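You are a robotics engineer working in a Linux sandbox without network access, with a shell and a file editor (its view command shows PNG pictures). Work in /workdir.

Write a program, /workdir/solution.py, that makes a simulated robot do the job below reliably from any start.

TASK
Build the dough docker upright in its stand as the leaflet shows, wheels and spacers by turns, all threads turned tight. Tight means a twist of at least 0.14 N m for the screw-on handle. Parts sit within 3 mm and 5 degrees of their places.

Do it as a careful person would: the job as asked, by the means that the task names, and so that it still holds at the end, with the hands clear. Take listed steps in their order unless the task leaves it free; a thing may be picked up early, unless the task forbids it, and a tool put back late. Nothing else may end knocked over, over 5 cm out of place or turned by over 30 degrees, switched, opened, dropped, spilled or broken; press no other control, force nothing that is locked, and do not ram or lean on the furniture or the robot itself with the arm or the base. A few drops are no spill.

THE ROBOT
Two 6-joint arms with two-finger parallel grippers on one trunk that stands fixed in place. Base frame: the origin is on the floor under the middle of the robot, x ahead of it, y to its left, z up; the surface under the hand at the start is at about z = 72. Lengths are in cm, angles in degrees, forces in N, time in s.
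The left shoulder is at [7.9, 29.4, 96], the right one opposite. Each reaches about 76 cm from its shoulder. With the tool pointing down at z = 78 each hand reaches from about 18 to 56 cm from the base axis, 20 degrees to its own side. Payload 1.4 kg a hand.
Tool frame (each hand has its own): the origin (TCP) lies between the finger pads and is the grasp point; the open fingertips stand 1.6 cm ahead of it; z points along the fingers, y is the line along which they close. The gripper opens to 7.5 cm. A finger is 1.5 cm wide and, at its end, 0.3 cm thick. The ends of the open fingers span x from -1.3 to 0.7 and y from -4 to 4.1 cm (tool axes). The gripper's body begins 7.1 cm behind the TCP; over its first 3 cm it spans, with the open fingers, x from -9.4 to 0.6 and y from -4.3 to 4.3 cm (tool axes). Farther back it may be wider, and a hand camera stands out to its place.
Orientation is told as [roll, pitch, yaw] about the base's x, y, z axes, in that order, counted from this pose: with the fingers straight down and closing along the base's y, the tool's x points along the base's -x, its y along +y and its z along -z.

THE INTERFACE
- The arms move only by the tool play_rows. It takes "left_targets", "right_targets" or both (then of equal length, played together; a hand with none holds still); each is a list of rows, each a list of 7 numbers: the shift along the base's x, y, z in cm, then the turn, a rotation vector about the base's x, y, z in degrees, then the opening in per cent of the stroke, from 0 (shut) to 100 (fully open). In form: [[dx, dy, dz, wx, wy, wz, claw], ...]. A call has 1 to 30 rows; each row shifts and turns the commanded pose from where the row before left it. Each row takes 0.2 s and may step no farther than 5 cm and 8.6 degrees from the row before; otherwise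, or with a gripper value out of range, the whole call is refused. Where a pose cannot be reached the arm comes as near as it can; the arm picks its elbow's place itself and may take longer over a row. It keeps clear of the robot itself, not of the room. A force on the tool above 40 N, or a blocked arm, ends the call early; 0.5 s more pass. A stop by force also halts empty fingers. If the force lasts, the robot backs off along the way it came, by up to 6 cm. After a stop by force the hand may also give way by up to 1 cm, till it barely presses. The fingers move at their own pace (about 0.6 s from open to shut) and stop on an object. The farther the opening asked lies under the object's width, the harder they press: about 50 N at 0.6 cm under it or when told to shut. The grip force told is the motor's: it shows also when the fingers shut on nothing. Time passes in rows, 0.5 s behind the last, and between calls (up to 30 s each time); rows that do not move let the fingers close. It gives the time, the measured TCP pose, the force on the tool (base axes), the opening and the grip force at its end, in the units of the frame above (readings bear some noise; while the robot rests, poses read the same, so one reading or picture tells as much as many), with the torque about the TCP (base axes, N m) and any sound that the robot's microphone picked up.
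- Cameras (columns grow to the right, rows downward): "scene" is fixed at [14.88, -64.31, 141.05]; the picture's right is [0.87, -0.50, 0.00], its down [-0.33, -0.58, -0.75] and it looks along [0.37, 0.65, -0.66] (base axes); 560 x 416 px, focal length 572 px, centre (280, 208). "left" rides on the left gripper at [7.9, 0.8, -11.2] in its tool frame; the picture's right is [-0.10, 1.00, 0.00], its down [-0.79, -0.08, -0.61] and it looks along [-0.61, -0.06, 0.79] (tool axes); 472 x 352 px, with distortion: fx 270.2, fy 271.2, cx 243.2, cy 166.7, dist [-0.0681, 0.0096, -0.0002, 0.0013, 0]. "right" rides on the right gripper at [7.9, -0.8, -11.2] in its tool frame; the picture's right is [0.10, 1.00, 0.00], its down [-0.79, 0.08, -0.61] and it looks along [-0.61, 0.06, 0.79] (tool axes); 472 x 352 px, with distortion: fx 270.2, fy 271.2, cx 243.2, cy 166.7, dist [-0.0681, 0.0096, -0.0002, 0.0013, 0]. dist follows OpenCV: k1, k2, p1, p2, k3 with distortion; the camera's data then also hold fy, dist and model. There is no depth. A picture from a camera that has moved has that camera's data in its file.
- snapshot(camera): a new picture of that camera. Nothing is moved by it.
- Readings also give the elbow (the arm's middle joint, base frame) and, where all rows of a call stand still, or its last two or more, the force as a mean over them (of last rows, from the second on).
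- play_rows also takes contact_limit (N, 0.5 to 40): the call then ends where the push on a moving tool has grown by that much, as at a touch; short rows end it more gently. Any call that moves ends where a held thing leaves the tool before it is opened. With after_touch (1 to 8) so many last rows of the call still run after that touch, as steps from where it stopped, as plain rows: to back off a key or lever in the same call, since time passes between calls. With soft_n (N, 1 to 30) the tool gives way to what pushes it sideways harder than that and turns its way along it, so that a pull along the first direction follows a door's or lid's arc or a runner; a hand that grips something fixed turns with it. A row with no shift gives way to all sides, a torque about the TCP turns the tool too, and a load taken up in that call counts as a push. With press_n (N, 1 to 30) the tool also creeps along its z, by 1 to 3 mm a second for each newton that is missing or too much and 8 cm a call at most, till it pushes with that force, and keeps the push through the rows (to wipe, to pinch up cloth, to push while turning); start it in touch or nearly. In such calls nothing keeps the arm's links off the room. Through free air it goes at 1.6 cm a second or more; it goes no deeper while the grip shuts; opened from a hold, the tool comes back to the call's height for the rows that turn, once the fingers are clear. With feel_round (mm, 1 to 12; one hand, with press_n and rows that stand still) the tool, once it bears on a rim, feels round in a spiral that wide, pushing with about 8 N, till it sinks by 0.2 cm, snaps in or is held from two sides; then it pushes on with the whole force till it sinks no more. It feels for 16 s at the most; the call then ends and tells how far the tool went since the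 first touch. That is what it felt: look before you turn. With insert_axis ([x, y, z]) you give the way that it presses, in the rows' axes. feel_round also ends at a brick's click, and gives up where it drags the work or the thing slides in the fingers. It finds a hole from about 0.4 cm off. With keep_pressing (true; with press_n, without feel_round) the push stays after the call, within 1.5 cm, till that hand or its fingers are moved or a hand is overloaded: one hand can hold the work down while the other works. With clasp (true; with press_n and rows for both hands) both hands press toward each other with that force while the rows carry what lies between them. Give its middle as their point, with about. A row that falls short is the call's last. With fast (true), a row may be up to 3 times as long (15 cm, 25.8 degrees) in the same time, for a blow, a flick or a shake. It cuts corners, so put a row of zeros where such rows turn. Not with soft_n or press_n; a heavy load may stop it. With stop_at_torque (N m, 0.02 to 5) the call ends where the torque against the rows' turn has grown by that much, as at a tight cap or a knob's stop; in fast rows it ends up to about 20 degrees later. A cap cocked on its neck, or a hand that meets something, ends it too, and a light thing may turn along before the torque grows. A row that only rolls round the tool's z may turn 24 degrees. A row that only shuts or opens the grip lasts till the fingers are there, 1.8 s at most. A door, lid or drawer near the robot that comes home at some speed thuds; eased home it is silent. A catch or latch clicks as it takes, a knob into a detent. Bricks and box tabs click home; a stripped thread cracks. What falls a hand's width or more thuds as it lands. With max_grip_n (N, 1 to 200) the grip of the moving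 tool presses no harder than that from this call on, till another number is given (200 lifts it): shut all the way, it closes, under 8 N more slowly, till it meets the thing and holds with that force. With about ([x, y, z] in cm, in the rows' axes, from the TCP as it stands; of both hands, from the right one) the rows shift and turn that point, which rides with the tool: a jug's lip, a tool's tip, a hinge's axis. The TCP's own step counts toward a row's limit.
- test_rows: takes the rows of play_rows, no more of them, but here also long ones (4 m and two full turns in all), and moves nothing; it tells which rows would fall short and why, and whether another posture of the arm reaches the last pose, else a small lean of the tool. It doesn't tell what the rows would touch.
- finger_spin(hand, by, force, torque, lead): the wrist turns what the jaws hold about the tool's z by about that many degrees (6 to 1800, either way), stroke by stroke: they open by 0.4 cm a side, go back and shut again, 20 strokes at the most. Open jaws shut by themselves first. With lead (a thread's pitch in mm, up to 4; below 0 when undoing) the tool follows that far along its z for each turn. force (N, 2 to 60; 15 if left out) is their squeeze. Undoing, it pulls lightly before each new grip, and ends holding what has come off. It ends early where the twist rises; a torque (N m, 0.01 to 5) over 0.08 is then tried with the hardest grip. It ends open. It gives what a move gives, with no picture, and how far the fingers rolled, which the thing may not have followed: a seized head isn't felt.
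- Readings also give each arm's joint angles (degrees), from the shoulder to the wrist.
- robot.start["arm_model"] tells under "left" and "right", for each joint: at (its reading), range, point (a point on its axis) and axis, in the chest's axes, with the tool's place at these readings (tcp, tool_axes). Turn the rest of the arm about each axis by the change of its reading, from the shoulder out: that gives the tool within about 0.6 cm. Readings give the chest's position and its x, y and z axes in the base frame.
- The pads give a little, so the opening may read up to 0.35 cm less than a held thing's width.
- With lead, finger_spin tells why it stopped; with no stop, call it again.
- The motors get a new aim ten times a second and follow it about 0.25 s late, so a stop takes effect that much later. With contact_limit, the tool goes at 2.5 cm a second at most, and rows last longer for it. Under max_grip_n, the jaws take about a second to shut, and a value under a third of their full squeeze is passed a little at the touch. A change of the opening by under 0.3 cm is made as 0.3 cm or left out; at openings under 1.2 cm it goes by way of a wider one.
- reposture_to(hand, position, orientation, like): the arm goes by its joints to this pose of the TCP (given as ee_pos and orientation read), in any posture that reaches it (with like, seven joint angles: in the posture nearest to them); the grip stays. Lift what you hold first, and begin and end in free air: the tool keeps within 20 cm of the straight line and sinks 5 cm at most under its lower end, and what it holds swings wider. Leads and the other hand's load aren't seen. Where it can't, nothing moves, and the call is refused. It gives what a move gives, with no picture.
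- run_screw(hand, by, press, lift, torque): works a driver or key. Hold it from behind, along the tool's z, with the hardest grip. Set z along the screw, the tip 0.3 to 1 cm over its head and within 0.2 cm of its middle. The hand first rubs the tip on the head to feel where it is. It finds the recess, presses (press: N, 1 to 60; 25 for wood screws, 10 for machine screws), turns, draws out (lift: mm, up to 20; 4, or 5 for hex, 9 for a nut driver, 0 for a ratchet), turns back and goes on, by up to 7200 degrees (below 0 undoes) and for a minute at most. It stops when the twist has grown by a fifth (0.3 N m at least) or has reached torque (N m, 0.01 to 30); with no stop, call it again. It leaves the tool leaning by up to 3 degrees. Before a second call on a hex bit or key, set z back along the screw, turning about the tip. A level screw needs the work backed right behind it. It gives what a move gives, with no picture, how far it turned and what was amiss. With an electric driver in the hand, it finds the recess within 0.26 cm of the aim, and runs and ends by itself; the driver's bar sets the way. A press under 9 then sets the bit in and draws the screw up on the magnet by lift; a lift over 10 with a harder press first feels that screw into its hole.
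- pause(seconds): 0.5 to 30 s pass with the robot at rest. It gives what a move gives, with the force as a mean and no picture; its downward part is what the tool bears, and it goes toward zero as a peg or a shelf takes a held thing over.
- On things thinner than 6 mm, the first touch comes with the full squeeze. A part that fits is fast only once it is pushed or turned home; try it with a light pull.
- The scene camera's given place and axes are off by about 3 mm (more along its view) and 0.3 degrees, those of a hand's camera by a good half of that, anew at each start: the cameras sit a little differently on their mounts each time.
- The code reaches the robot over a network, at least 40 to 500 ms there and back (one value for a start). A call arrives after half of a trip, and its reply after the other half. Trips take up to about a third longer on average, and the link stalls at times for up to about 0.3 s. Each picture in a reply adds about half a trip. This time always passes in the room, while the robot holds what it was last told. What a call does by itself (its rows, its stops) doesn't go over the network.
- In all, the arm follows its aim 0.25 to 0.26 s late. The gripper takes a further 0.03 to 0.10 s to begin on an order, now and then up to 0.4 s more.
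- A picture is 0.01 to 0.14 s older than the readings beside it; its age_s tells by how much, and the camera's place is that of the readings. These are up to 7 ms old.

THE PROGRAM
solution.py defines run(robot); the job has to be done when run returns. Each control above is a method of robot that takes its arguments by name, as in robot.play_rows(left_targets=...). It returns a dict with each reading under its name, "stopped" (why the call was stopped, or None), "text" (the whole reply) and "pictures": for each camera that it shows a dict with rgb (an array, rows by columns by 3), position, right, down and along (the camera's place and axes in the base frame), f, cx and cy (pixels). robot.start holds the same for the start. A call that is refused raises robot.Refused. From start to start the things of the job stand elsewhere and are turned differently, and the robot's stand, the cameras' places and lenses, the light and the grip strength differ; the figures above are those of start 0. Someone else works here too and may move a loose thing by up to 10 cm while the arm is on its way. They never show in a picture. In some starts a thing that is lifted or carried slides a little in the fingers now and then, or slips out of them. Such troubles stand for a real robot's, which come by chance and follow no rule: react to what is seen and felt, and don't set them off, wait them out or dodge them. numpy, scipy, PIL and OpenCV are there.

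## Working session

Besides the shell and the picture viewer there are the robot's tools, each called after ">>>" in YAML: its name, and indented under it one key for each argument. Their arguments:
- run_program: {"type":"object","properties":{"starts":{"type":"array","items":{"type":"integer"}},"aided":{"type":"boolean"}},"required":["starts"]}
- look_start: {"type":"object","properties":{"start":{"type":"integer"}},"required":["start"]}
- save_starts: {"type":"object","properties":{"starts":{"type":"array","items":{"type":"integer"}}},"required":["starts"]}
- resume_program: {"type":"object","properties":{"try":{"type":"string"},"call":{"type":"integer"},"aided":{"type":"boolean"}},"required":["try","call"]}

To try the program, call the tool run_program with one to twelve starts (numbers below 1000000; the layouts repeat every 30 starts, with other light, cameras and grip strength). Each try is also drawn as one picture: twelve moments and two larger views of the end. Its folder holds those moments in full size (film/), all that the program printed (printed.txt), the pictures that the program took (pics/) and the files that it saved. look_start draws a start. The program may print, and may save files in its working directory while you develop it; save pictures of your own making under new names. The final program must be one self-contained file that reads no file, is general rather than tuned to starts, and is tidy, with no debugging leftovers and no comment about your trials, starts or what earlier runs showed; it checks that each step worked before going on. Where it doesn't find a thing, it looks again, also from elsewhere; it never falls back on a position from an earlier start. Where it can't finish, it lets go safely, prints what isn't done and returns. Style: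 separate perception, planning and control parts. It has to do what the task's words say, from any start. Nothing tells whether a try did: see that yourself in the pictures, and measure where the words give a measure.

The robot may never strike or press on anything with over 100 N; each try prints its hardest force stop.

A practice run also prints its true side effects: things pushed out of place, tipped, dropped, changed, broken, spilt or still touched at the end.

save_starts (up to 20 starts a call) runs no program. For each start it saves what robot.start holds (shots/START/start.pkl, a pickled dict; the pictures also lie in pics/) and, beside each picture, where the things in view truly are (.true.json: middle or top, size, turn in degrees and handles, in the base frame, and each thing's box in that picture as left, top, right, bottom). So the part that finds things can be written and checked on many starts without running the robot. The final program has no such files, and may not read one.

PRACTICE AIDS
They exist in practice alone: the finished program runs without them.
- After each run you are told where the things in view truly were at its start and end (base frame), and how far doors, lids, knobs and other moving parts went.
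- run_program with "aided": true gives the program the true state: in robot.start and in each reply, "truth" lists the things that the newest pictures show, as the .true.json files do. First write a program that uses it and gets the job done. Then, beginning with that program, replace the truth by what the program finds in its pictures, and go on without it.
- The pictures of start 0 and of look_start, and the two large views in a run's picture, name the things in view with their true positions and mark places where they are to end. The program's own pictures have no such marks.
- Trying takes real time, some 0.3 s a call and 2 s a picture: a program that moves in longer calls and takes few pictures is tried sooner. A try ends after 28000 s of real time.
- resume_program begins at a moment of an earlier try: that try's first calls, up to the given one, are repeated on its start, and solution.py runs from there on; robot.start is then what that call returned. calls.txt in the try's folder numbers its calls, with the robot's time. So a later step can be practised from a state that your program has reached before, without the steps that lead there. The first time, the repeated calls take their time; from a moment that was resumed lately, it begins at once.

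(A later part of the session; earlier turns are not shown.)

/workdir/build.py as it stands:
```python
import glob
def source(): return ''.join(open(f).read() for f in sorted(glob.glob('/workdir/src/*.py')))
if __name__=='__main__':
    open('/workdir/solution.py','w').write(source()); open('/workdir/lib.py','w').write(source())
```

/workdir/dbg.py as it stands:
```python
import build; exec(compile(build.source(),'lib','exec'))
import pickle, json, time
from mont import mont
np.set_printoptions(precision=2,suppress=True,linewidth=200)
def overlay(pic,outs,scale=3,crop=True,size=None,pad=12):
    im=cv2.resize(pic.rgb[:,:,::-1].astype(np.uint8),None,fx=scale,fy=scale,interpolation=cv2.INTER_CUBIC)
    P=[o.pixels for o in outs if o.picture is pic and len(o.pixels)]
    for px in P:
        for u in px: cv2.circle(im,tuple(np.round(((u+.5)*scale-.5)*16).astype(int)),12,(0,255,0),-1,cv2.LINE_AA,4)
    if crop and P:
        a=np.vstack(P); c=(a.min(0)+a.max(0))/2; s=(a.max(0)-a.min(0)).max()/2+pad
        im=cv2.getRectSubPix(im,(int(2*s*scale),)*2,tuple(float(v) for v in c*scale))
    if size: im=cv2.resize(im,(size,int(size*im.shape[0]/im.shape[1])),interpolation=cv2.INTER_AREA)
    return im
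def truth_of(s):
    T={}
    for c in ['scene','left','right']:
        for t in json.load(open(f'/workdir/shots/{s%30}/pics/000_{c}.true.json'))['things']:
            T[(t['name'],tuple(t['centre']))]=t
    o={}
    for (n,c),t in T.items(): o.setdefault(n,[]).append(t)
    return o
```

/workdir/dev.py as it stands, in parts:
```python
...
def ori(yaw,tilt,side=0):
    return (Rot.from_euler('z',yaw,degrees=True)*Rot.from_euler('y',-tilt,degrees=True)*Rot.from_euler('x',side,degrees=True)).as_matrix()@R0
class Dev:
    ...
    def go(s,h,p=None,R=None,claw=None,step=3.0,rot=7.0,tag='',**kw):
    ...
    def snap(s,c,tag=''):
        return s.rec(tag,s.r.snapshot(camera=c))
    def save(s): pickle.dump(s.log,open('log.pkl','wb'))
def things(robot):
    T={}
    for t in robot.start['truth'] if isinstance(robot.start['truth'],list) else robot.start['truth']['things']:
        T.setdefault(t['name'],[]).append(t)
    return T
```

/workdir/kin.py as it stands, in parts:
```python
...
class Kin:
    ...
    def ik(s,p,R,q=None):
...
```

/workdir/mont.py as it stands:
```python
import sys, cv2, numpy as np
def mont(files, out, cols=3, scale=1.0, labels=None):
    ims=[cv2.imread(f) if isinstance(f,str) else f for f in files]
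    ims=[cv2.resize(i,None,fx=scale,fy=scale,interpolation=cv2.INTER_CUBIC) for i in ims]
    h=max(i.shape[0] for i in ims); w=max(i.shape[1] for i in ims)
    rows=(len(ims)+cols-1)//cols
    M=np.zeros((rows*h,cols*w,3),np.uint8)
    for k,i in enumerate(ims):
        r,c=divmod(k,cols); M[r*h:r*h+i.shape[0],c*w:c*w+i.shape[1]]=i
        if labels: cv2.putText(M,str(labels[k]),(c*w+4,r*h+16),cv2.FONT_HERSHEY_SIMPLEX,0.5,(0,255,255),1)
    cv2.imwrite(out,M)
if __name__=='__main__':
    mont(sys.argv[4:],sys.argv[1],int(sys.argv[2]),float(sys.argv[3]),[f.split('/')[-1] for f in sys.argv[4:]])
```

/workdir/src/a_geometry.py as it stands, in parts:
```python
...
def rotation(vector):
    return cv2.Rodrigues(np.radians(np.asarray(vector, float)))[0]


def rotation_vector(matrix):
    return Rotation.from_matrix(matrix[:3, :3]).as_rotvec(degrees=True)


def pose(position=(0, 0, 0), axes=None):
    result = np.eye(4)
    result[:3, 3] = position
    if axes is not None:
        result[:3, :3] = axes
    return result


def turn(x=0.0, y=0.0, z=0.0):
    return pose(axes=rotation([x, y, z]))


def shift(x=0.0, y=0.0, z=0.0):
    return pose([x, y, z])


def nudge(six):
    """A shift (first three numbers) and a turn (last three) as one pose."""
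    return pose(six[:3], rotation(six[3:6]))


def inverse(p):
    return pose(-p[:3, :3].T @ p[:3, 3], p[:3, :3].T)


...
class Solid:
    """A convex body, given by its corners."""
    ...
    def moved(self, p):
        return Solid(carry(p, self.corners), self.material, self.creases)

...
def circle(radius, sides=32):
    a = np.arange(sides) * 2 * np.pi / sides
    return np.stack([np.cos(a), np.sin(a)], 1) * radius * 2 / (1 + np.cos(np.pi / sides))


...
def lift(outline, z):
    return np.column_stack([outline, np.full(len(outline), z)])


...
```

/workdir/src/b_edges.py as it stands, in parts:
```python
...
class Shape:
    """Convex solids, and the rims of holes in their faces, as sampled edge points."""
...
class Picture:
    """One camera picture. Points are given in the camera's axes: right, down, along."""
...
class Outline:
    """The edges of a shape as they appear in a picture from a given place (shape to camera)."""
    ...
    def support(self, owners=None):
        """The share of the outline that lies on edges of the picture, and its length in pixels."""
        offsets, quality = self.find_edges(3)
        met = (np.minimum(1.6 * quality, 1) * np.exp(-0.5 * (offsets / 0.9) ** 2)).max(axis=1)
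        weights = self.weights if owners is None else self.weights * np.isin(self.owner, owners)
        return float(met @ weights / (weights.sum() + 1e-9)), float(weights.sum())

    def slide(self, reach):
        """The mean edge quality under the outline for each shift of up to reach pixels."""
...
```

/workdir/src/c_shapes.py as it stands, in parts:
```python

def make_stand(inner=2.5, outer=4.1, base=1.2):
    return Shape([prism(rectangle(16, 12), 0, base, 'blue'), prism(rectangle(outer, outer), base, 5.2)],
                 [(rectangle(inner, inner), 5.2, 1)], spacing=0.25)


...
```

```bash
cd /workdir; sed -i 's/def make_stand(inner=2.5, outer=4.1, base=1.2)/def make_stand(inner=2.5, outer=4.3, base=1.1)/' src/c_shapes.py; cat > grip1.py <<'E'
from dbg import *
def block(*layers):
    return Solid([[x,y,z] for z,x0,x1,y0,y1 in layers for x in (x0,x1) for y in (y0,y1)],'dark')
def finger():
    return [block((1.6,-0.55,0.6,0,0.3),(-1.0,-2.2,0.65,0,1.0),(-3.2,-4.3,0.65,0,1.9),(-5.4,-4.3,0.65,0,3.2)),
            block((-3.2,-4.3,-4,0,1.9),(-5.2,-9.4,-4,0,2.4),(-7.2,-9.4,0.65,0,3.2),(-5.4,-4,0.65,0,3.2))]
def body(side):
    return [block((-6.2,-7.5,-0.3,-3.8,3.8),(-7.1,-9.4,0.6,-4.6,4.6),(-10.1,-9.4,0.6,-4.6,4.6)),
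            Solid(np.vstack([lift(circle(3.0,12)+[-4.4,0],z) for z in(-10,-19)])),
            block((-11.3,-2,8,side*.8-.7,side*.8+.7),(-14,-2,8,side*.8-.7,side*.8+.7)),
            block((-10.6,7,10.6,side*.8-1.3,side*.8+1.3),(-14.2,7,10.6,side*.8-1.3,side*.8+1.3))]
def gripper(w,side):
    F=finger()
    return [s.moved(shift(y=w/2)) for s in F]+[s.moved(pose([0,-w/2,0],np.diag([1,-1,1]))) for s in F]+body(side)
def draw(pic,solids,place,box=None,scale=3):
    im=(255*(pic.rgb[:,:,::-1]/255)**.6).astype(np.uint8); im=cv2.resize(im,None,fx=scale,fy=scale,interpolation=cv2.INTER_CUBIC)
    for s in solids:
        o=Outline(pic,Shape([s]),place,most=2000)
        for u in o.pixels: cv2.circle(im,tuple(np.round((u+.5)*scale).astype(int)),1,(0,200,0),-1)
    return im if box is None else im[box[1]*scale:box[3]*scale,box[0]*scale:box[2]*scale]
def load(run):
    P={}
    for tag,r in pickle.load(open(f'runs/{run}/log.pkl','rb')):
        if 'time_s' in r: last=r
        for c,p in r['pictures'].items():
            if c=='scene': continue
            pic=Picture(p); pic.tool={h:pose(last[h+'_ee_pos'],Rotation.from_euler('xyz',last[h+'_orientation'],degrees=True).as_matrix()@FINGERS_DOWN) for h in('left','right')}
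            pic.mount=inverse(pic.tool[c])@pic.pose; pic.w={h:last[h+'_width'] for h in('left','right')}; P[tag,c]=pic
    return P
ST=make_stand(); W=pose([37.9,-.2,72],rotation([0,0,177]))
def cal(pic,E):
    cam=pic.pose@inverse(pic.mount)@nudge(E)@pic.mount
    o=Outline(pic,ST,inverse(cam)@W); t=o.slide(30); k=np.unravel_index(t.argmax(),t.shape); cam=cam@turn(x=np.degrees((k[0]-30)/300),y=-np.degrees((k[1]-30)/300))
    x,C,o=fit([(pic,ST)],lambda x:[inverse(cam@nudge(x))@W],[.5,.5,.5,2,2,2],widths=(4,3,2,1.3,.9,.6)); print(o[0].support())
    return cam@nudge(x)
if __name__=='__main__':
    A=load('006_start3');B=load('007_start3')
    ER=np.array([0,-.7,.1,2.9,2,4.2]);EL=np.array([.4,0,0,4.4,0,.5])
    tr=cal(B['g1','right'],ER)@inverse(B['g1','right'].mount)
    ims=[draw(B[k,'left'],gripper(7.5,-1),inverse(cal(B[k,'left'],EL))@tr,(150,50,390,260),4) for k in('g1','g2')]
    ims+=[draw(A[k,c],gripper(A[k,c].w[c],1)[:5],inverse(A[k,c].mount),None,2) for k,c in(('g1','left'),('g4','right'))]
    mont(ims,'v/a.png',2,.9)
E
python3 grip1.py
```

```text
(0.8499024816137856, 795.4039922150787)
(0.9050762571775072, 484.64225245313196)
(0.8823120686832957, 535.5323938787351)
```

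View /workdir/v/a.png

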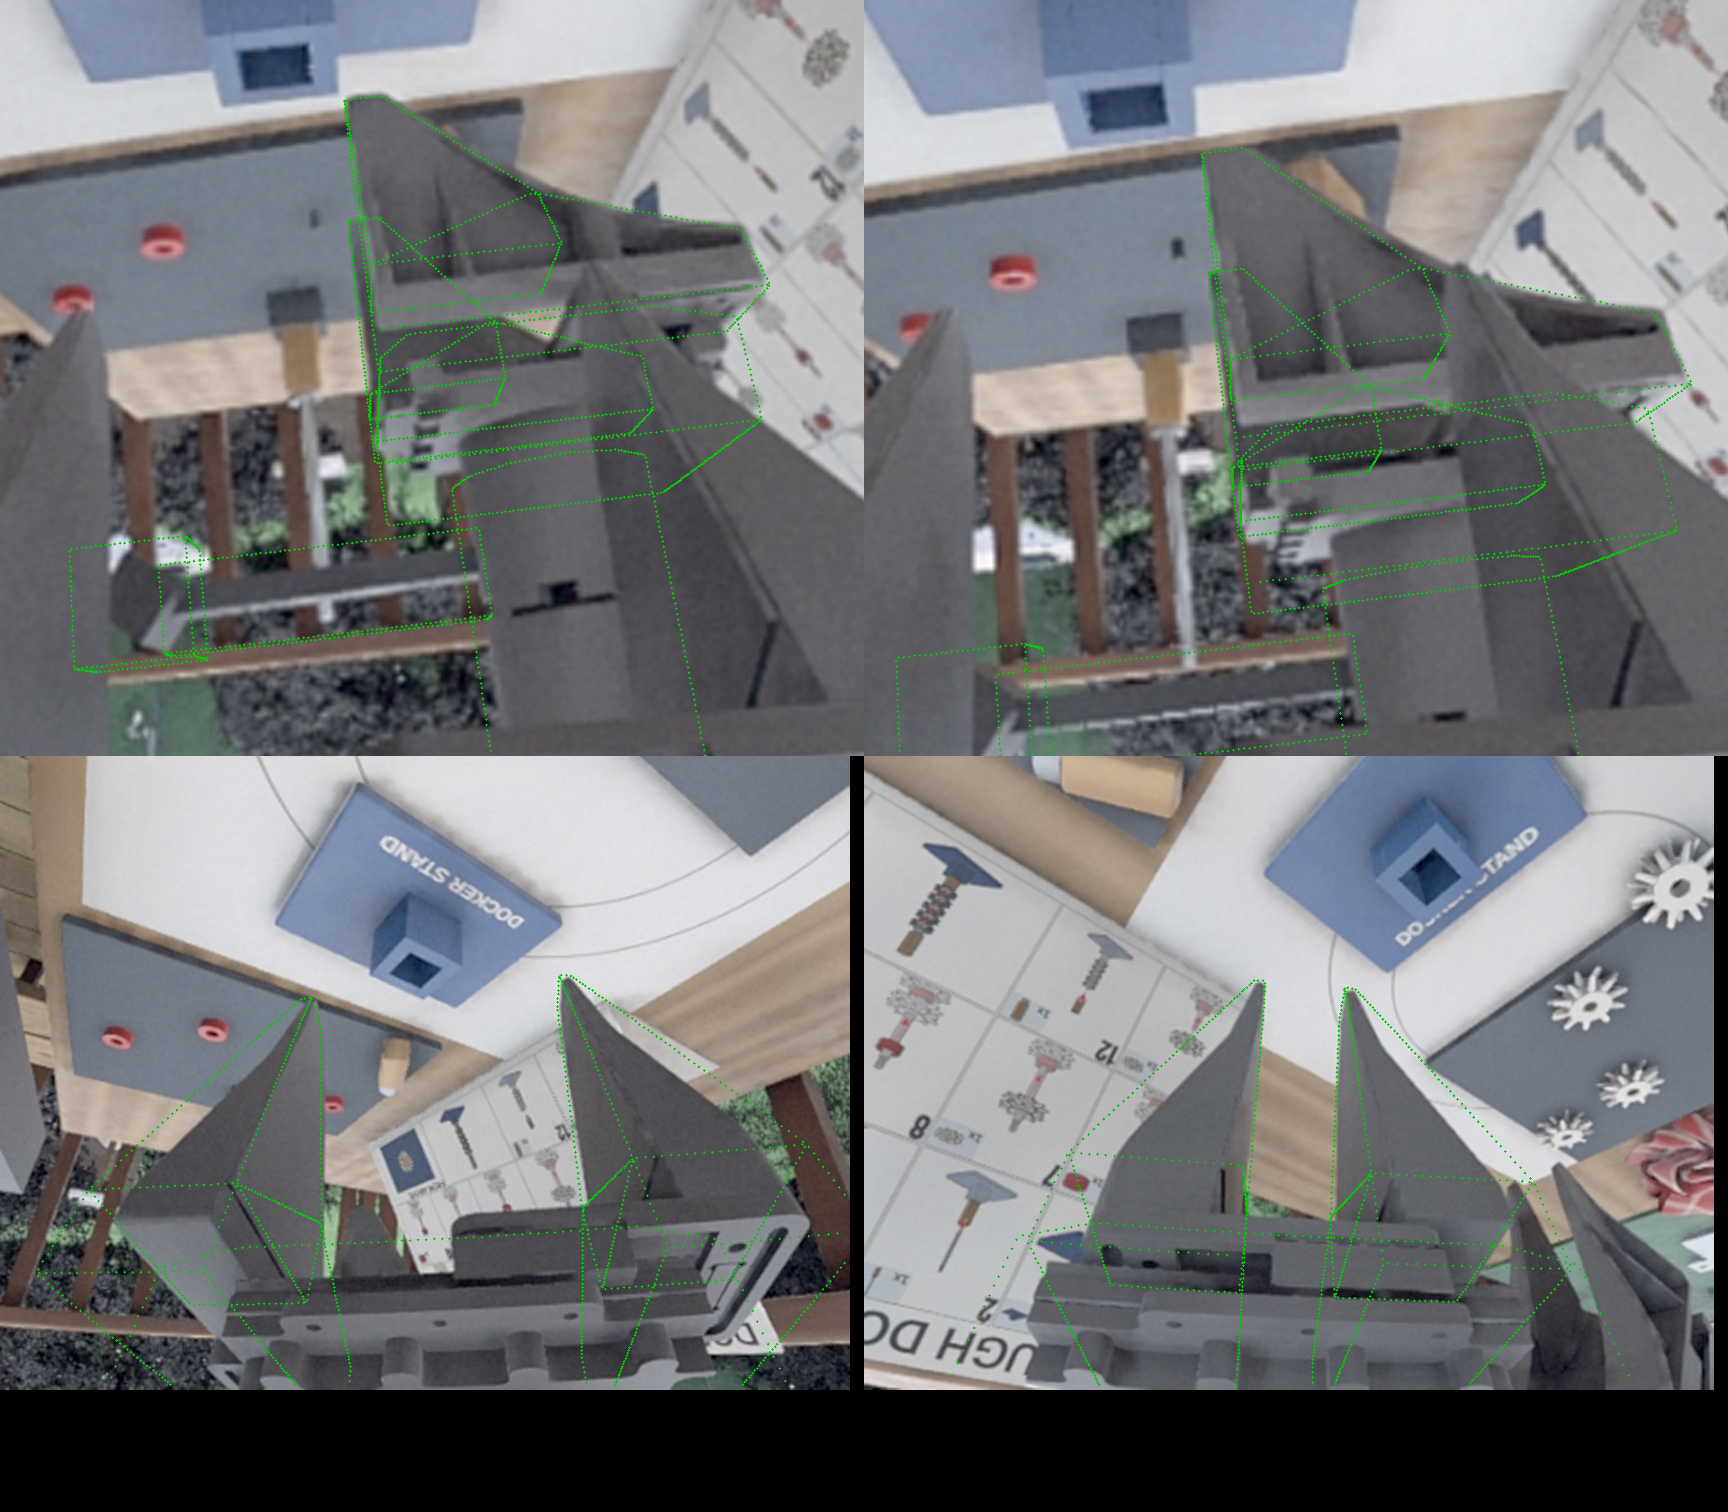

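```bash
cd /workdir; cat > solution.py <<'E'
import sys; sys.path.insert(0,'/workdir')
from dev import *
from kin import Kin
import io,contextlib
def run(robot):
    D=Dev(robot); T=things(robot); st=np.array(T['docker stand'][0]['centre']); rng=np.random.default_rng(1)
    for h,o,sg in(('left','right',1),('right','left',-1)):
      with contextlib.redirect_stdout(io.StringIO()):
        K=Kin(robot.start['arm_model'][h])
        D.go(o,[30,-sg*(19 if o=='right' else 35),100],ori(0,20)) if o=='right' else D.go(o,[30,35,95],ori(0,10))
        if o=='right': D.go(o,[20,-22,100],ori(0,20))
        hd=np.degrees(np.arctan2(st[1]-sg*30,st[0]-6)); n=0
        while n<26:
            yaw=hd+rng.uniform(-60,60); tilt=rng.uniform(-10,45); R=ori(yaw,tilt,rng.uniform(-12,12))
            ray=R@np.array([-.61+.79*.28,0,.79+.61*.28]); ray/=np.linalg.norm(ray)
            cam=st-ray*rng.uniform(24,34); p=cam-R@[7.9,0,-11.2]
            q,e=K.ik(p,R,np.radians([-sg*hd,30,90,40,90,0]))
            if e>.05 or p[2]<81 or p[0]<27 or abs(q[3])>1.4 or q[2]<.7 or abs(q[5])>1.8 or sg*(p[1]-st[1])<-5: continue
            D.go(h,p,R); D.snap(h,f'{n}'); n+=1
            if n%5==0:
                D.go(h,p+[.5,.5,.5],R); D.go(h,p,R); D.snap(h,f'{n}a'); D.go(h,p-[1,1,1],R); D.go(h,p,R); D.snap(h,f'{n}b')
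    D.save()
E
```

```text
(no output)
```

>>> run_program:
  starts: [3,25]
  aided: true

```text
start 3: the program ran to its end; ended at 177 s after 167 calls; force stops 0; side effects: none; picture: runs/009_start3/film.png
truly, at the start (base frame, cm): docker stand middle [37.9, -0.2, 74.6], turned 177.0 degrees; docker spindle middle [34.7, -33.6, 83.9], turned -89.0 degrees; spiked wheel middle [28.9, 14.2, 73.5], turned 105.0 degrees; red spacer middle [40.7, -36.7, 73.5], turned 33.0 degrees; spiked wheel middle [27.3, 29.8, 73.9], turned -152.0 degrees; red spacer middle [28.7, -20.8, 73.5], turned -165.0 degrees; spiked wheel middle [48.4, 33.4, 73.9], turned -92.0 degrees; spiked wheel middle [40.5, 31.3, 73.9], turned -147.0 degrees; red spacer middle [43.7, -29.1, 73.5], turned 74.0 degrees; spiked wheel middle [37.7, 18.4, 73.9], turned 37.0 degrees; screw-on handle middle [45.0, -16.7, 74.2], turned -65.0 degrees; docker parts board middle [32.6, -26.7, 73.7], turned -89.0 degrees; spiked wheel board middle [35.5, 29.0, 72.5], turned -90.0 degrees; docker leaflet middle [64.6, -20.7, 85.3], turned -92.0 degrees
truly, at the end (base frame, cm): docker stand middle [37.9, -0.2, 74.6], turned 177.0 degrees; docker spindle middle [34.7, -33.6, 83.9], turned -89.0 degrees; spiked wheel middle [28.9, 14.2, 73.5], turned 105.0 degrees; red spacer middle [40.7, -36.7, 73.5], turned 33.0 degrees; spiked wheel middle [27.3, 29.8, 73.9], turned -152.0 degrees; red spacer middle [28.7, -20.8, 73.5], turned -165.0 degrees; spiked wheel middle [48.4, 33.4, 73.9], turned -92.0 degrees; red spacer middle [21.1, -27.4, 73.5], turned 56.0 degrees; spiked wheel middle [40.5, 31.3, 73.9], turned -147.0 degrees; red spacer middle [43.7, -29.1, 73.5], turned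 74.0 degrees; spiked wheel middle [37.7, 18.4, 73.9], turned 37.0 degrees; screw-on handle middle [45.0, -16.7, 74.2], turned -65.0 degrees; spiked wheel board middle [35.5, 29.0, 72.5], turned -90.0 degrees; docker parts board middle [32.6, -26.7, 73.7], turned -89.0 degrees; red towel middle [39.9, 55.2, 74.2], its own corners [[35.6, 44.7, 74.6], [48.8, 48.7, 72.3], [40.9, 51.4, 78.0], [30.0, 66.0, 72.3]], 19% lying open; docker leaflet middle [64.6, -20.7, 85.3], turned -92.0 degrees

start 25: the program ran to its end; ended at 150 s after 167 calls; force stops 0; side effects: none; picture: runs/009_start25/film.png
truly, at the start (base frame, cm): docker stand middle [42.8, 6.0, 74.6], turned 5.0 degrees; docker spindle middle [43.0, -33.0, 83.9], turned -89.0 degrees; spiked wheel middle [28.1, 19.7, 73.5], turned 14.0 degrees; red spacer middle [51.8, -33.9, 73.5], turned -149.0 degrees; spiked wheel middle [28.2, 35.5, 73.9], turned 2.0 degrees; red spacer middle [35.8, -12.8, 73.5], turned -71.0 degrees; spiked wheel middle [56.2, 37.8, 73.6], turned 69.0 degrees; red spacer middle [28.3, -29.1, 73.5], turned 19.0 degrees; spiked wheel middle [37.4, 33.4, 73.9], turned 144.0 degrees; red spacer middle [47.3, -31.2, 73.5], turned -79.0 degrees; spiked wheel middle [42.3, 21.1, 73.9], turned 1.0 degrees; screw-on handle middle [28.8, -15.3, 74.2], turned 158.0 degrees; docker parts board middle [40.9, -26.0, 73.7], turned -89.0 degrees; spiked wheel board middle [39.1, 34.2, 72.5], turned -92.0 degrees
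truly, at the end (base frame, cm): docker stand middle [42.8, 6.0, 74.6], turned 5.0 degrees; docker spindle middle [43.0, -33.0, 83.9], turned -89.0 degrees; spiked wheel middle [28.1, 19.7, 73.5], turned 14.0 degrees; red spacer middle [51.8, -33.9, 73.5], turned -149.0 degrees; spiked wheel middle [28.2, 35.5, 73.9], turned 2.0 degrees; red spacer middle [35.8, -12.8, 73.5], turned -71.0 degrees; spiked wheel middle [56.2, 37.8, 73.6], turned 69.0 degrees; red spacer middle [28.3, -29.1, 73.5], turned 19.0 degrees; spiked wheel middle [37.4, 33.4, 73.9], turned 144.0 degrees; red spacer middle [47.3, -31.2, 73.5], turned -79.0 degrees; spiked wheel middle [42.3, 21.1, 73.9], turned 1.0 degrees; screw-on handle middle [28.8, -15.3, 74.2], turned 158.0 degrees; spiked wheel board middle [39.1, 34.2, 72.5], turned -92.0 degrees; docker parts board middle [40.9, -26.0, 73.7], turned -89.0 degrees; red towel middle [44.9, 60.2, 74.2], its own corners [[40.6, 49.7, 74.6], [53.8, 53.7, 72.3], [45.9, 56.4, 78.0], [35.0, 71.0, 72.3]], 19% lying open; docker leaflet middle [76.7, -14.0, 85.3], turned -93.0 degrees
```

```bash
cd /workdir; cat > cal2.py <<'E'
from grip1 import *
import sys
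out={}
for s in (3,25):
    P=load(f'009_start{s}'); T=truth_of(s); t=T['docker stand'][0]; W=pose([*t['centre'][:2],72],rotation([0,0,t['yaw']]))
    L=pickle.load(open(f'runs/009_start{s}/log.pkl','rb')); Q={}
    for tag,r in L:
        if 'time_s' in r: last=r
        for c in r['pictures']:
            if c!='scene': Q[tag,c]=(np.array(last[c+'_joint angles'])[[0,1,3,4,5,6]],last[c+'_contact_force'],last[c+'_wrist_torque'])
    for (tag,c),pic in P.items():
        if tag=='start': continue
        pic.blockers=[(gripper(7.5,1)[:5],inverse(pic.mount),.1)]
        cam=pic.pose; best=(-1,)
        for roll in (-6,-3,0,3,6):
            c2=cam@turn(z=roll); tt=Outline(pic,ST,inverse(c2)@W).slide(40); k=np.unravel_index(tt.argmax(),tt.shape)
            if tt.max()>best[0]: best=(tt.max(),c2@turn(x=np.degrees((k[0]-40)/300),y=-np.degrees((k[1]-40)/300)))
        cam=best[1]
        x,C,o=fit([(pic,ST)],lambda x:[inverse(cam@nudge(x))@W],[1,1,1,4,4,4],widths=(5,4,3,2,1.3,.9,.6,.6))
        cam=cam@nudge(x); out[s,c,tag]=(pic.tool[c],cam@inverse(pic.mount),*Q[tag,c],o[0].support()[0],np.sqrt(np.diag(C)))
pickle.dump(out,open('cal2.pkl','wb'))
for k,(r,t,q,F,Tq,sup,sd) in out.items():
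    if k[0]==3 and k[1]=='left': print(k[2].ljust(3),q,'dP',t[:3,3]-r[:3,3],'dRt',rotation_vector(inverse(r)@t),'%.2f'%sup)
E
time python3 cal2.py
```

```text
0   [ 29.5 -15.7 154.4   1.5  73.5  -9.5] dP [-1.18  0.21  0.7 ] dRt [ 2.92 -1.94  1.46] 0.89
1   [ 46.   20.2 102.2  42.   92.6 -18.8] dP [-0.64  0.27  0.14] dRt [ 3.47 -2.33  0.01] 0.78
2   [ 28.6   9.8 126.5  18.7  68.1 -31.3] dP [-0.63  0.33  0.64] dRt [ 2.24 -3.51  1.28] 0.87
3   [ 35.8  38.7  75.3  63.2  75.3 -51.4] dP [-0.13  0.28  0.24] dRt [ 1.31 -4.79  0.33] 0.87
4   [45.6 30.  76.7 69.6 92.2 31.9] dP [-0.83 -0.03  0.45] dRt [ 4.24  1.79 -0.06] 0.87
5a  [45.6 29.6 76.1 70.3 92.2 31.9] dP [-0.84 -0.01  0.54] dRt [ 4.23  1.7  -0.09] 0.89
5b  [46.3 29.5 76.9 69.7 92.2 32.7] dP [-0.99 -0.16  0.49] dRt [4.24 1.73 0.26] 0.89
5   [ 59.9  26.4 100.   43.8 118.1  69.5] dP [-1.17 -0.03 -0.26] dRt [1.07 4.1  0.21] 0.84
6   [ 23.2  18.4 126.9   9.1  53.6 -52.2] dP [-0.44  0.55  0.8 ] dRt [ 0.46 -4.49  1.83] 0.86
7   [ 35.3  32.   91.6  47.7  72.  -61.7] dP [-0.12  0.3   0.43] dRt [ 0.44 -4.68  0.74] 0.87
8   [ 54.6   9.1 133.5   5.4 108.1  23. ] dP [-1.09  0.1  -0.2 ] dRt [3.42 0.69 0.46] 0.80
9   [ 54.3  19.   98.1  51.3 104.7  49.6] dP [-1.23 -0.18  0.16] dRt [2.85 2.86 0.37] 0.90
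10a [ 53.7  19.2  97.5  51.7 104.7  49.6] dP [-1.06 -0.04  0.18] dRt [ 2.78  2.89 -0.04] 0.88
10b [ 54.5  20.7  97.5  51.6 104.6  50.5] dP [-1.25 -0.2   0.1 ] dRt [2.72 3.03 0.25] 0.90
10  [ 21.5   5.7 126.   26.4  61.6 -57.1] dP [-0.51  0.17  0.74] dRt [ 0.15 -4.46  1.36] 0.88
11  [ 26.2  25.2 109.4  29.4  58.8 -52.2] dP [-0.15  0.51  0.7 ] dRt [ 0.54 -4.5   1.38] 0.84
12  [40.9 25.9 87.3 57.7 87.6 37.4] dP [-0.58  0.09  0.41] dRt [4.24 1.55 0.21] 0.90
13  [ 47.1  35.5  84.7  53.2 101.1  50.2] dP [-0.76  0.06  0.19] dRt [ 3.14  3.04 -0.06] 0.93
14  [47.  44.5 65.6 68.3 97.7 23.4] dP [-0.62  0.06 -0.  ] dRt [ 4.29  0.79 -0.11] 0.91
15a [46.8 44.4 65.2 68.9 97.8 22.8] dP [-0.51  0.18 -0.01] dRt [ 4.39  0.83 -0.24] 0.92
15b [47.3 44.8 65.9 68.5 97.7 23.4] dP [-0.68 -0.01 -0.03] dRt [4.39 0.79 0.05] 0.93
15  [ 46.2  35.4  84.   53.7  93.3 -11.9] dP [-0.66  0.05 -0.12] dRt [ 3.79 -2.06  0.26] 0.84
16  [ 25.8  23.7  97.1  51.4  66.6 -63.7] dP [-0.28  0.21  0.54] dRt [-0.02 -4.83  0.94] 0.88
17  [ 53.3  25.7  89.7  55.6 103.6  27.9] dP [-0.98  0.1   0.02] dRt [4.08 1.5  0.06] 0.86
18  [45.6 34.8 82.3 56.3 96.7 38.5] dP [-0.77 -0.04  0.2 ] dRt [3.75 1.97 0.13] 0.91
19  [40.1 35.  85.1 53.  90.2 55.2] dP [-0.66 -0.05  0.44] dRt [3.2  2.81 0.57] 0.92
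20a [39.4 35.  85.6 52.5 90.1 55.1] dP [-0.51  0.17  0.47] dRt [3.2  2.77 0.22] 0.90
20b [39.9 35.  86.4 52.  90.  55.8] dP [-0.66 -0.06  0.44] dRt [3.18 2.75 0.53] 0.89
20  [ 36.2  13.8 126.1  11.8  76.2 -31. ] dP [-0.65  0.3   0.42] dRt [ 2.3  -3.35  1.13] 0.81
21  [ 44.   21.7  98.5  45.5  89.8 -14.1] dP [-0.6   0.11 -0.04] dRt [ 3.58 -2.51  0.46] 0.79
22  [ 55.4   6.6 135.3   6.5 107.7  18.6] dP [-1.24 -0.02  0.07] dRt [ 2.62  1.28 -0.03] 0.74
23  [ 36.7  33.1  86.2  52.2  78.9 -12.8] dP [-0.44  0.05  0.2 ] dRt [ 3.71 -2.71  0.87] 0.76
24  [ 38.1  33.9  76.6  65.1  81.7 -30.7] dP [-0.41  0.29  0.25] dRt [ 2.84 -3.82 -0.  ] 0.80
25a [ 38.   34.   75.3  65.9  81.7 -31.4] dP [-0.4   0.27  0.24] dRt [ 2.74 -3.81  0.04] 0.79
25b [ 38.7  34.1  76.4  65.1  81.7 -30.7] dP [-0.56  0.09  0.21] dRt [ 2.9  -3.79  0.28] 0.74
25  [ 34.9  39.   77.9  60.5  72.5 -59.8] dP [-0.16  0.11  0.31] dRt [ 0.8  -4.76  0.86] 0.87
real	0m37.158s
user	0m33.816s
sys	0m2.641s
```

```bash
cd /workdir && ls -la . src && cat build.py && cat src/a_geometry.py
```

```text
.:
total 168
drwxr-xr-x  9 agent agent  4096 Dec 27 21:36 .
drwxr-xr-x 22 root  root   4096 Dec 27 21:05 ..
drwxr-xr-x  2 agent agent  4096 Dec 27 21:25 __pycache__
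-rw-r--r--  1 agent agent   228 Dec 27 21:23 build.py
-rw-r--r--  1 agent agent  2013 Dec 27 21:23 cal1.py
-rw-r--r--  1 agent agent 81675 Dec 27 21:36 cal2.pkl
-rw-r--r--  1 agent agent  1357 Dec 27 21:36 cal2.py
-rw-r--r--  1 agent agent  3091 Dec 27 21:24 cams3.pkl
-rw-r--r--  1 agent agent  1123 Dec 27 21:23 dbg.py
-rw-r--r--  1 agent agent  2031 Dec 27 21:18 dev.py
-rw-r--r--  1 agent agent  3228 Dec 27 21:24 dims.py
-rw-r--r--  1 agent agent  2753 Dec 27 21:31 grip1.py
-rw-r--r--  1 agent agent  1406 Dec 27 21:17 kin.py
-rw-r--r--  1 agent agent    32 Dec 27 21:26 last.sh
-rw-r--r--  1 agent agent   752 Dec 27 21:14 mont.py
drwxr-xr-x  2 agent agent  4096 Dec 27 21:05 pics
drwxr-xr-x 10 agent agent  4096 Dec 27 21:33 runs
drwxr-xr-x 32 agent agent  4096 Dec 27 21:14 shots
-rw-r--r--  1 agent agent  1269 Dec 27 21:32 solution.py
drwxr-xr-x  2 agent agent  4096 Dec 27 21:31 src
drwxr-xr-x  3 agent agent  4096 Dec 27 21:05 start0
-rw-r--r--  1 agent agent   847 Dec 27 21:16 tools.py
drwxr-xr-x  2 agent agent  4096 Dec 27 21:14 v

src:
total 32
drwxr-xr-x 2 agent agent  4096 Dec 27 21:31 .
drwxr-xr-x 9 agent agent  4096 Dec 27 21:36 ..
-rw-r--r-- 1 agent agent  4485 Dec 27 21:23 a_geometry.py
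-rw-r--r-- 1 agent agent 11474 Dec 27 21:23 b_edges.py
-rw-r--r-- 1 agent agent  1563 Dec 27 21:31 c_shapes.py
import glob
def source(): return ''.join(open(f).read() for f in sorted(glob.glob('/workdir/src/*.py')))
if __name__=='__main__':
    open('/workdir/solution.py','w').write(source()); open('/workdir/lib.py','w').write(source())
import cv2
import numpy as np
from scipy import ndimage
from scipy.spatial import ConvexHull
from scipy.spatial.transform import Rotation

# ======================================================================================
# Geometry. Lengths are in cm, angles in degrees, poses are 4 x 4 matrices.
# ======================================================================================

UP = np.array([0.0, 0.0, 1.0])
FINGERS_DOWN = np.diag([-1.0, 1.0, -1.0])


def unit(v):
    v = np.asarray(v, float)
    return v / (np.linalg.norm(v, axis=-1, keepdims=True) + 1e-12)


def rotation(vector):
    return cv2.Rodrigues(np.radians(np.asarray(vector, float)))[0]


def rotation_vector(matrix):
    return Rotation.from_matrix(matrix[:3, :3]).as_rotvec(degrees=True)


def pose(position=(0, 0, 0), axes=None):
    result = np.eye(4)
    result[:3, 3] = position
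    if axes is not None:
        result[:3, :3] = axes
    return result


def turn(x=0.0, y=0.0, z=0.0):
    return pose(axes=rotation([x, y, z]))


def shift(x=0.0, y=0.0, z=0.0):
    return pose([x, y, z])


def nudge(six):
    """A shift (first three numbers) and a turn (last three) as one pose."""
    return pose(six[:3], rotation(six[3:6]))


def inverse(p):
    return pose(-p[:3, :3].T @ p[:3, 3], p[:3, :3].T)


def carry(p, points):
    return np.asarray(points, float) @ p[:3, :3].T + p[:3, 3]


def square_up(matrix):
    u, _, v = np.linalg.svd(np.asarray(matrix, float))
    return u @ v


def angle_between(a, b):
    return np.degrees(np.arccos(np.clip(unit(a) @ unit(b), -1, 1)))


def swing(a, b):
    """The shortest rotation that takes direction a to direction b."""
    return rotation(unit(np.cross(a, b)) * angle_between(a, b))


def heading(v):
    return np.degrees(np.arctan2(v[1], v[0]))


def wrap(angle, period=360.0):
    return (angle + period / 2) % period - period / 2


class Solid:
    """A convex body, given by its corners."""

    def __init__(self, corners, material='plain', creases=True):
        self.corners = np.asarray(corners, float)
        self.material, self.creases = material, creases
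        self.hull = ConvexHull(self.corners)
        self.planes = np.unique(self.hull.equations.round(5), axis=0)

    def moved(self, p):
        return Solid(carry(p, self.corners), self.material, self.creases)

    def edges(self):
        """Each edge with the normals of its two faces."""
        hull = self.hull
        for i, neighbours in enumerate(hull.neighbors):
            for k, j in enumerate(neighbours):
                if i < j and hull.equations[i, :3] @ hull.equations[j, :3] < 0.99999:
                    a, b = self.corners[np.delete(hull.simplices[i], k)]
                    yield a, b, hull.equations[i, :3], hull.equations[j, :3]

    def hides(self, points, eye, margin=0.0):
        """Which points have this body, grown by margin, between them and the eye."""
        start = points @ self.planes[:, :3].T + self.planes[:, 3] - margin
        rate = (self.planes[:, :3] @ eye + self.planes[:, 3] - margin) - start
        rate = np.where(np.abs(rate) < 1e-9, 1e-9, rate)
        crossing = -start / rate
        enter = np.where(rate < 0, crossing, 0).max(axis=1)
        leave = np.where(rate > 0, crossing, 1).min(axis=1)
        return enter < leave

    def distance(self, points):
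        """A lower bound on the distance of points from the body; below 0 inside."""
        return (points @ self.planes[:, :3].T + self.planes[:, 3]).max(axis=1)


def circle(radius, sides=32):
    a = np.arange(sides) * 2 * np.pi / sides
    return np.stack([np.cos(a), np.sin(a)], 1) * radius * 2 / (1 + np.cos(np.pi / sides))


def rectangle(length, width, corner=0.0):
    signs = np.array([[1, 1], [-1, 1], [-1, -1], [1, -1]])
    if not corner:
        return signs * [length / 2, width / 2]
    a = np.radians(np.arange(4)[:, None] * 90 + np.arange(5) * 22.5)
    centres = signs * [length / 2 - corner, width / 2 - corner]
    return (centres[:, None] + corner * np.stack([np.cos(a), np.sin(a)], 2)).reshape(-1, 2)


def lift(outline, z):
    return np.column_stack([outline, np.full(len(outline), z)])


def stack(layers, material='plain', creases=True):
    """The convex body spanned by outlines at given heights."""
    return Solid(np.vstack([lift(outline, z) for outline, z in layers]), material, creases)


def prism(outline, bottom, top, material='plain', creases=True):
    return stack([(outline, bottom), (outline, top)], material, creases)
```

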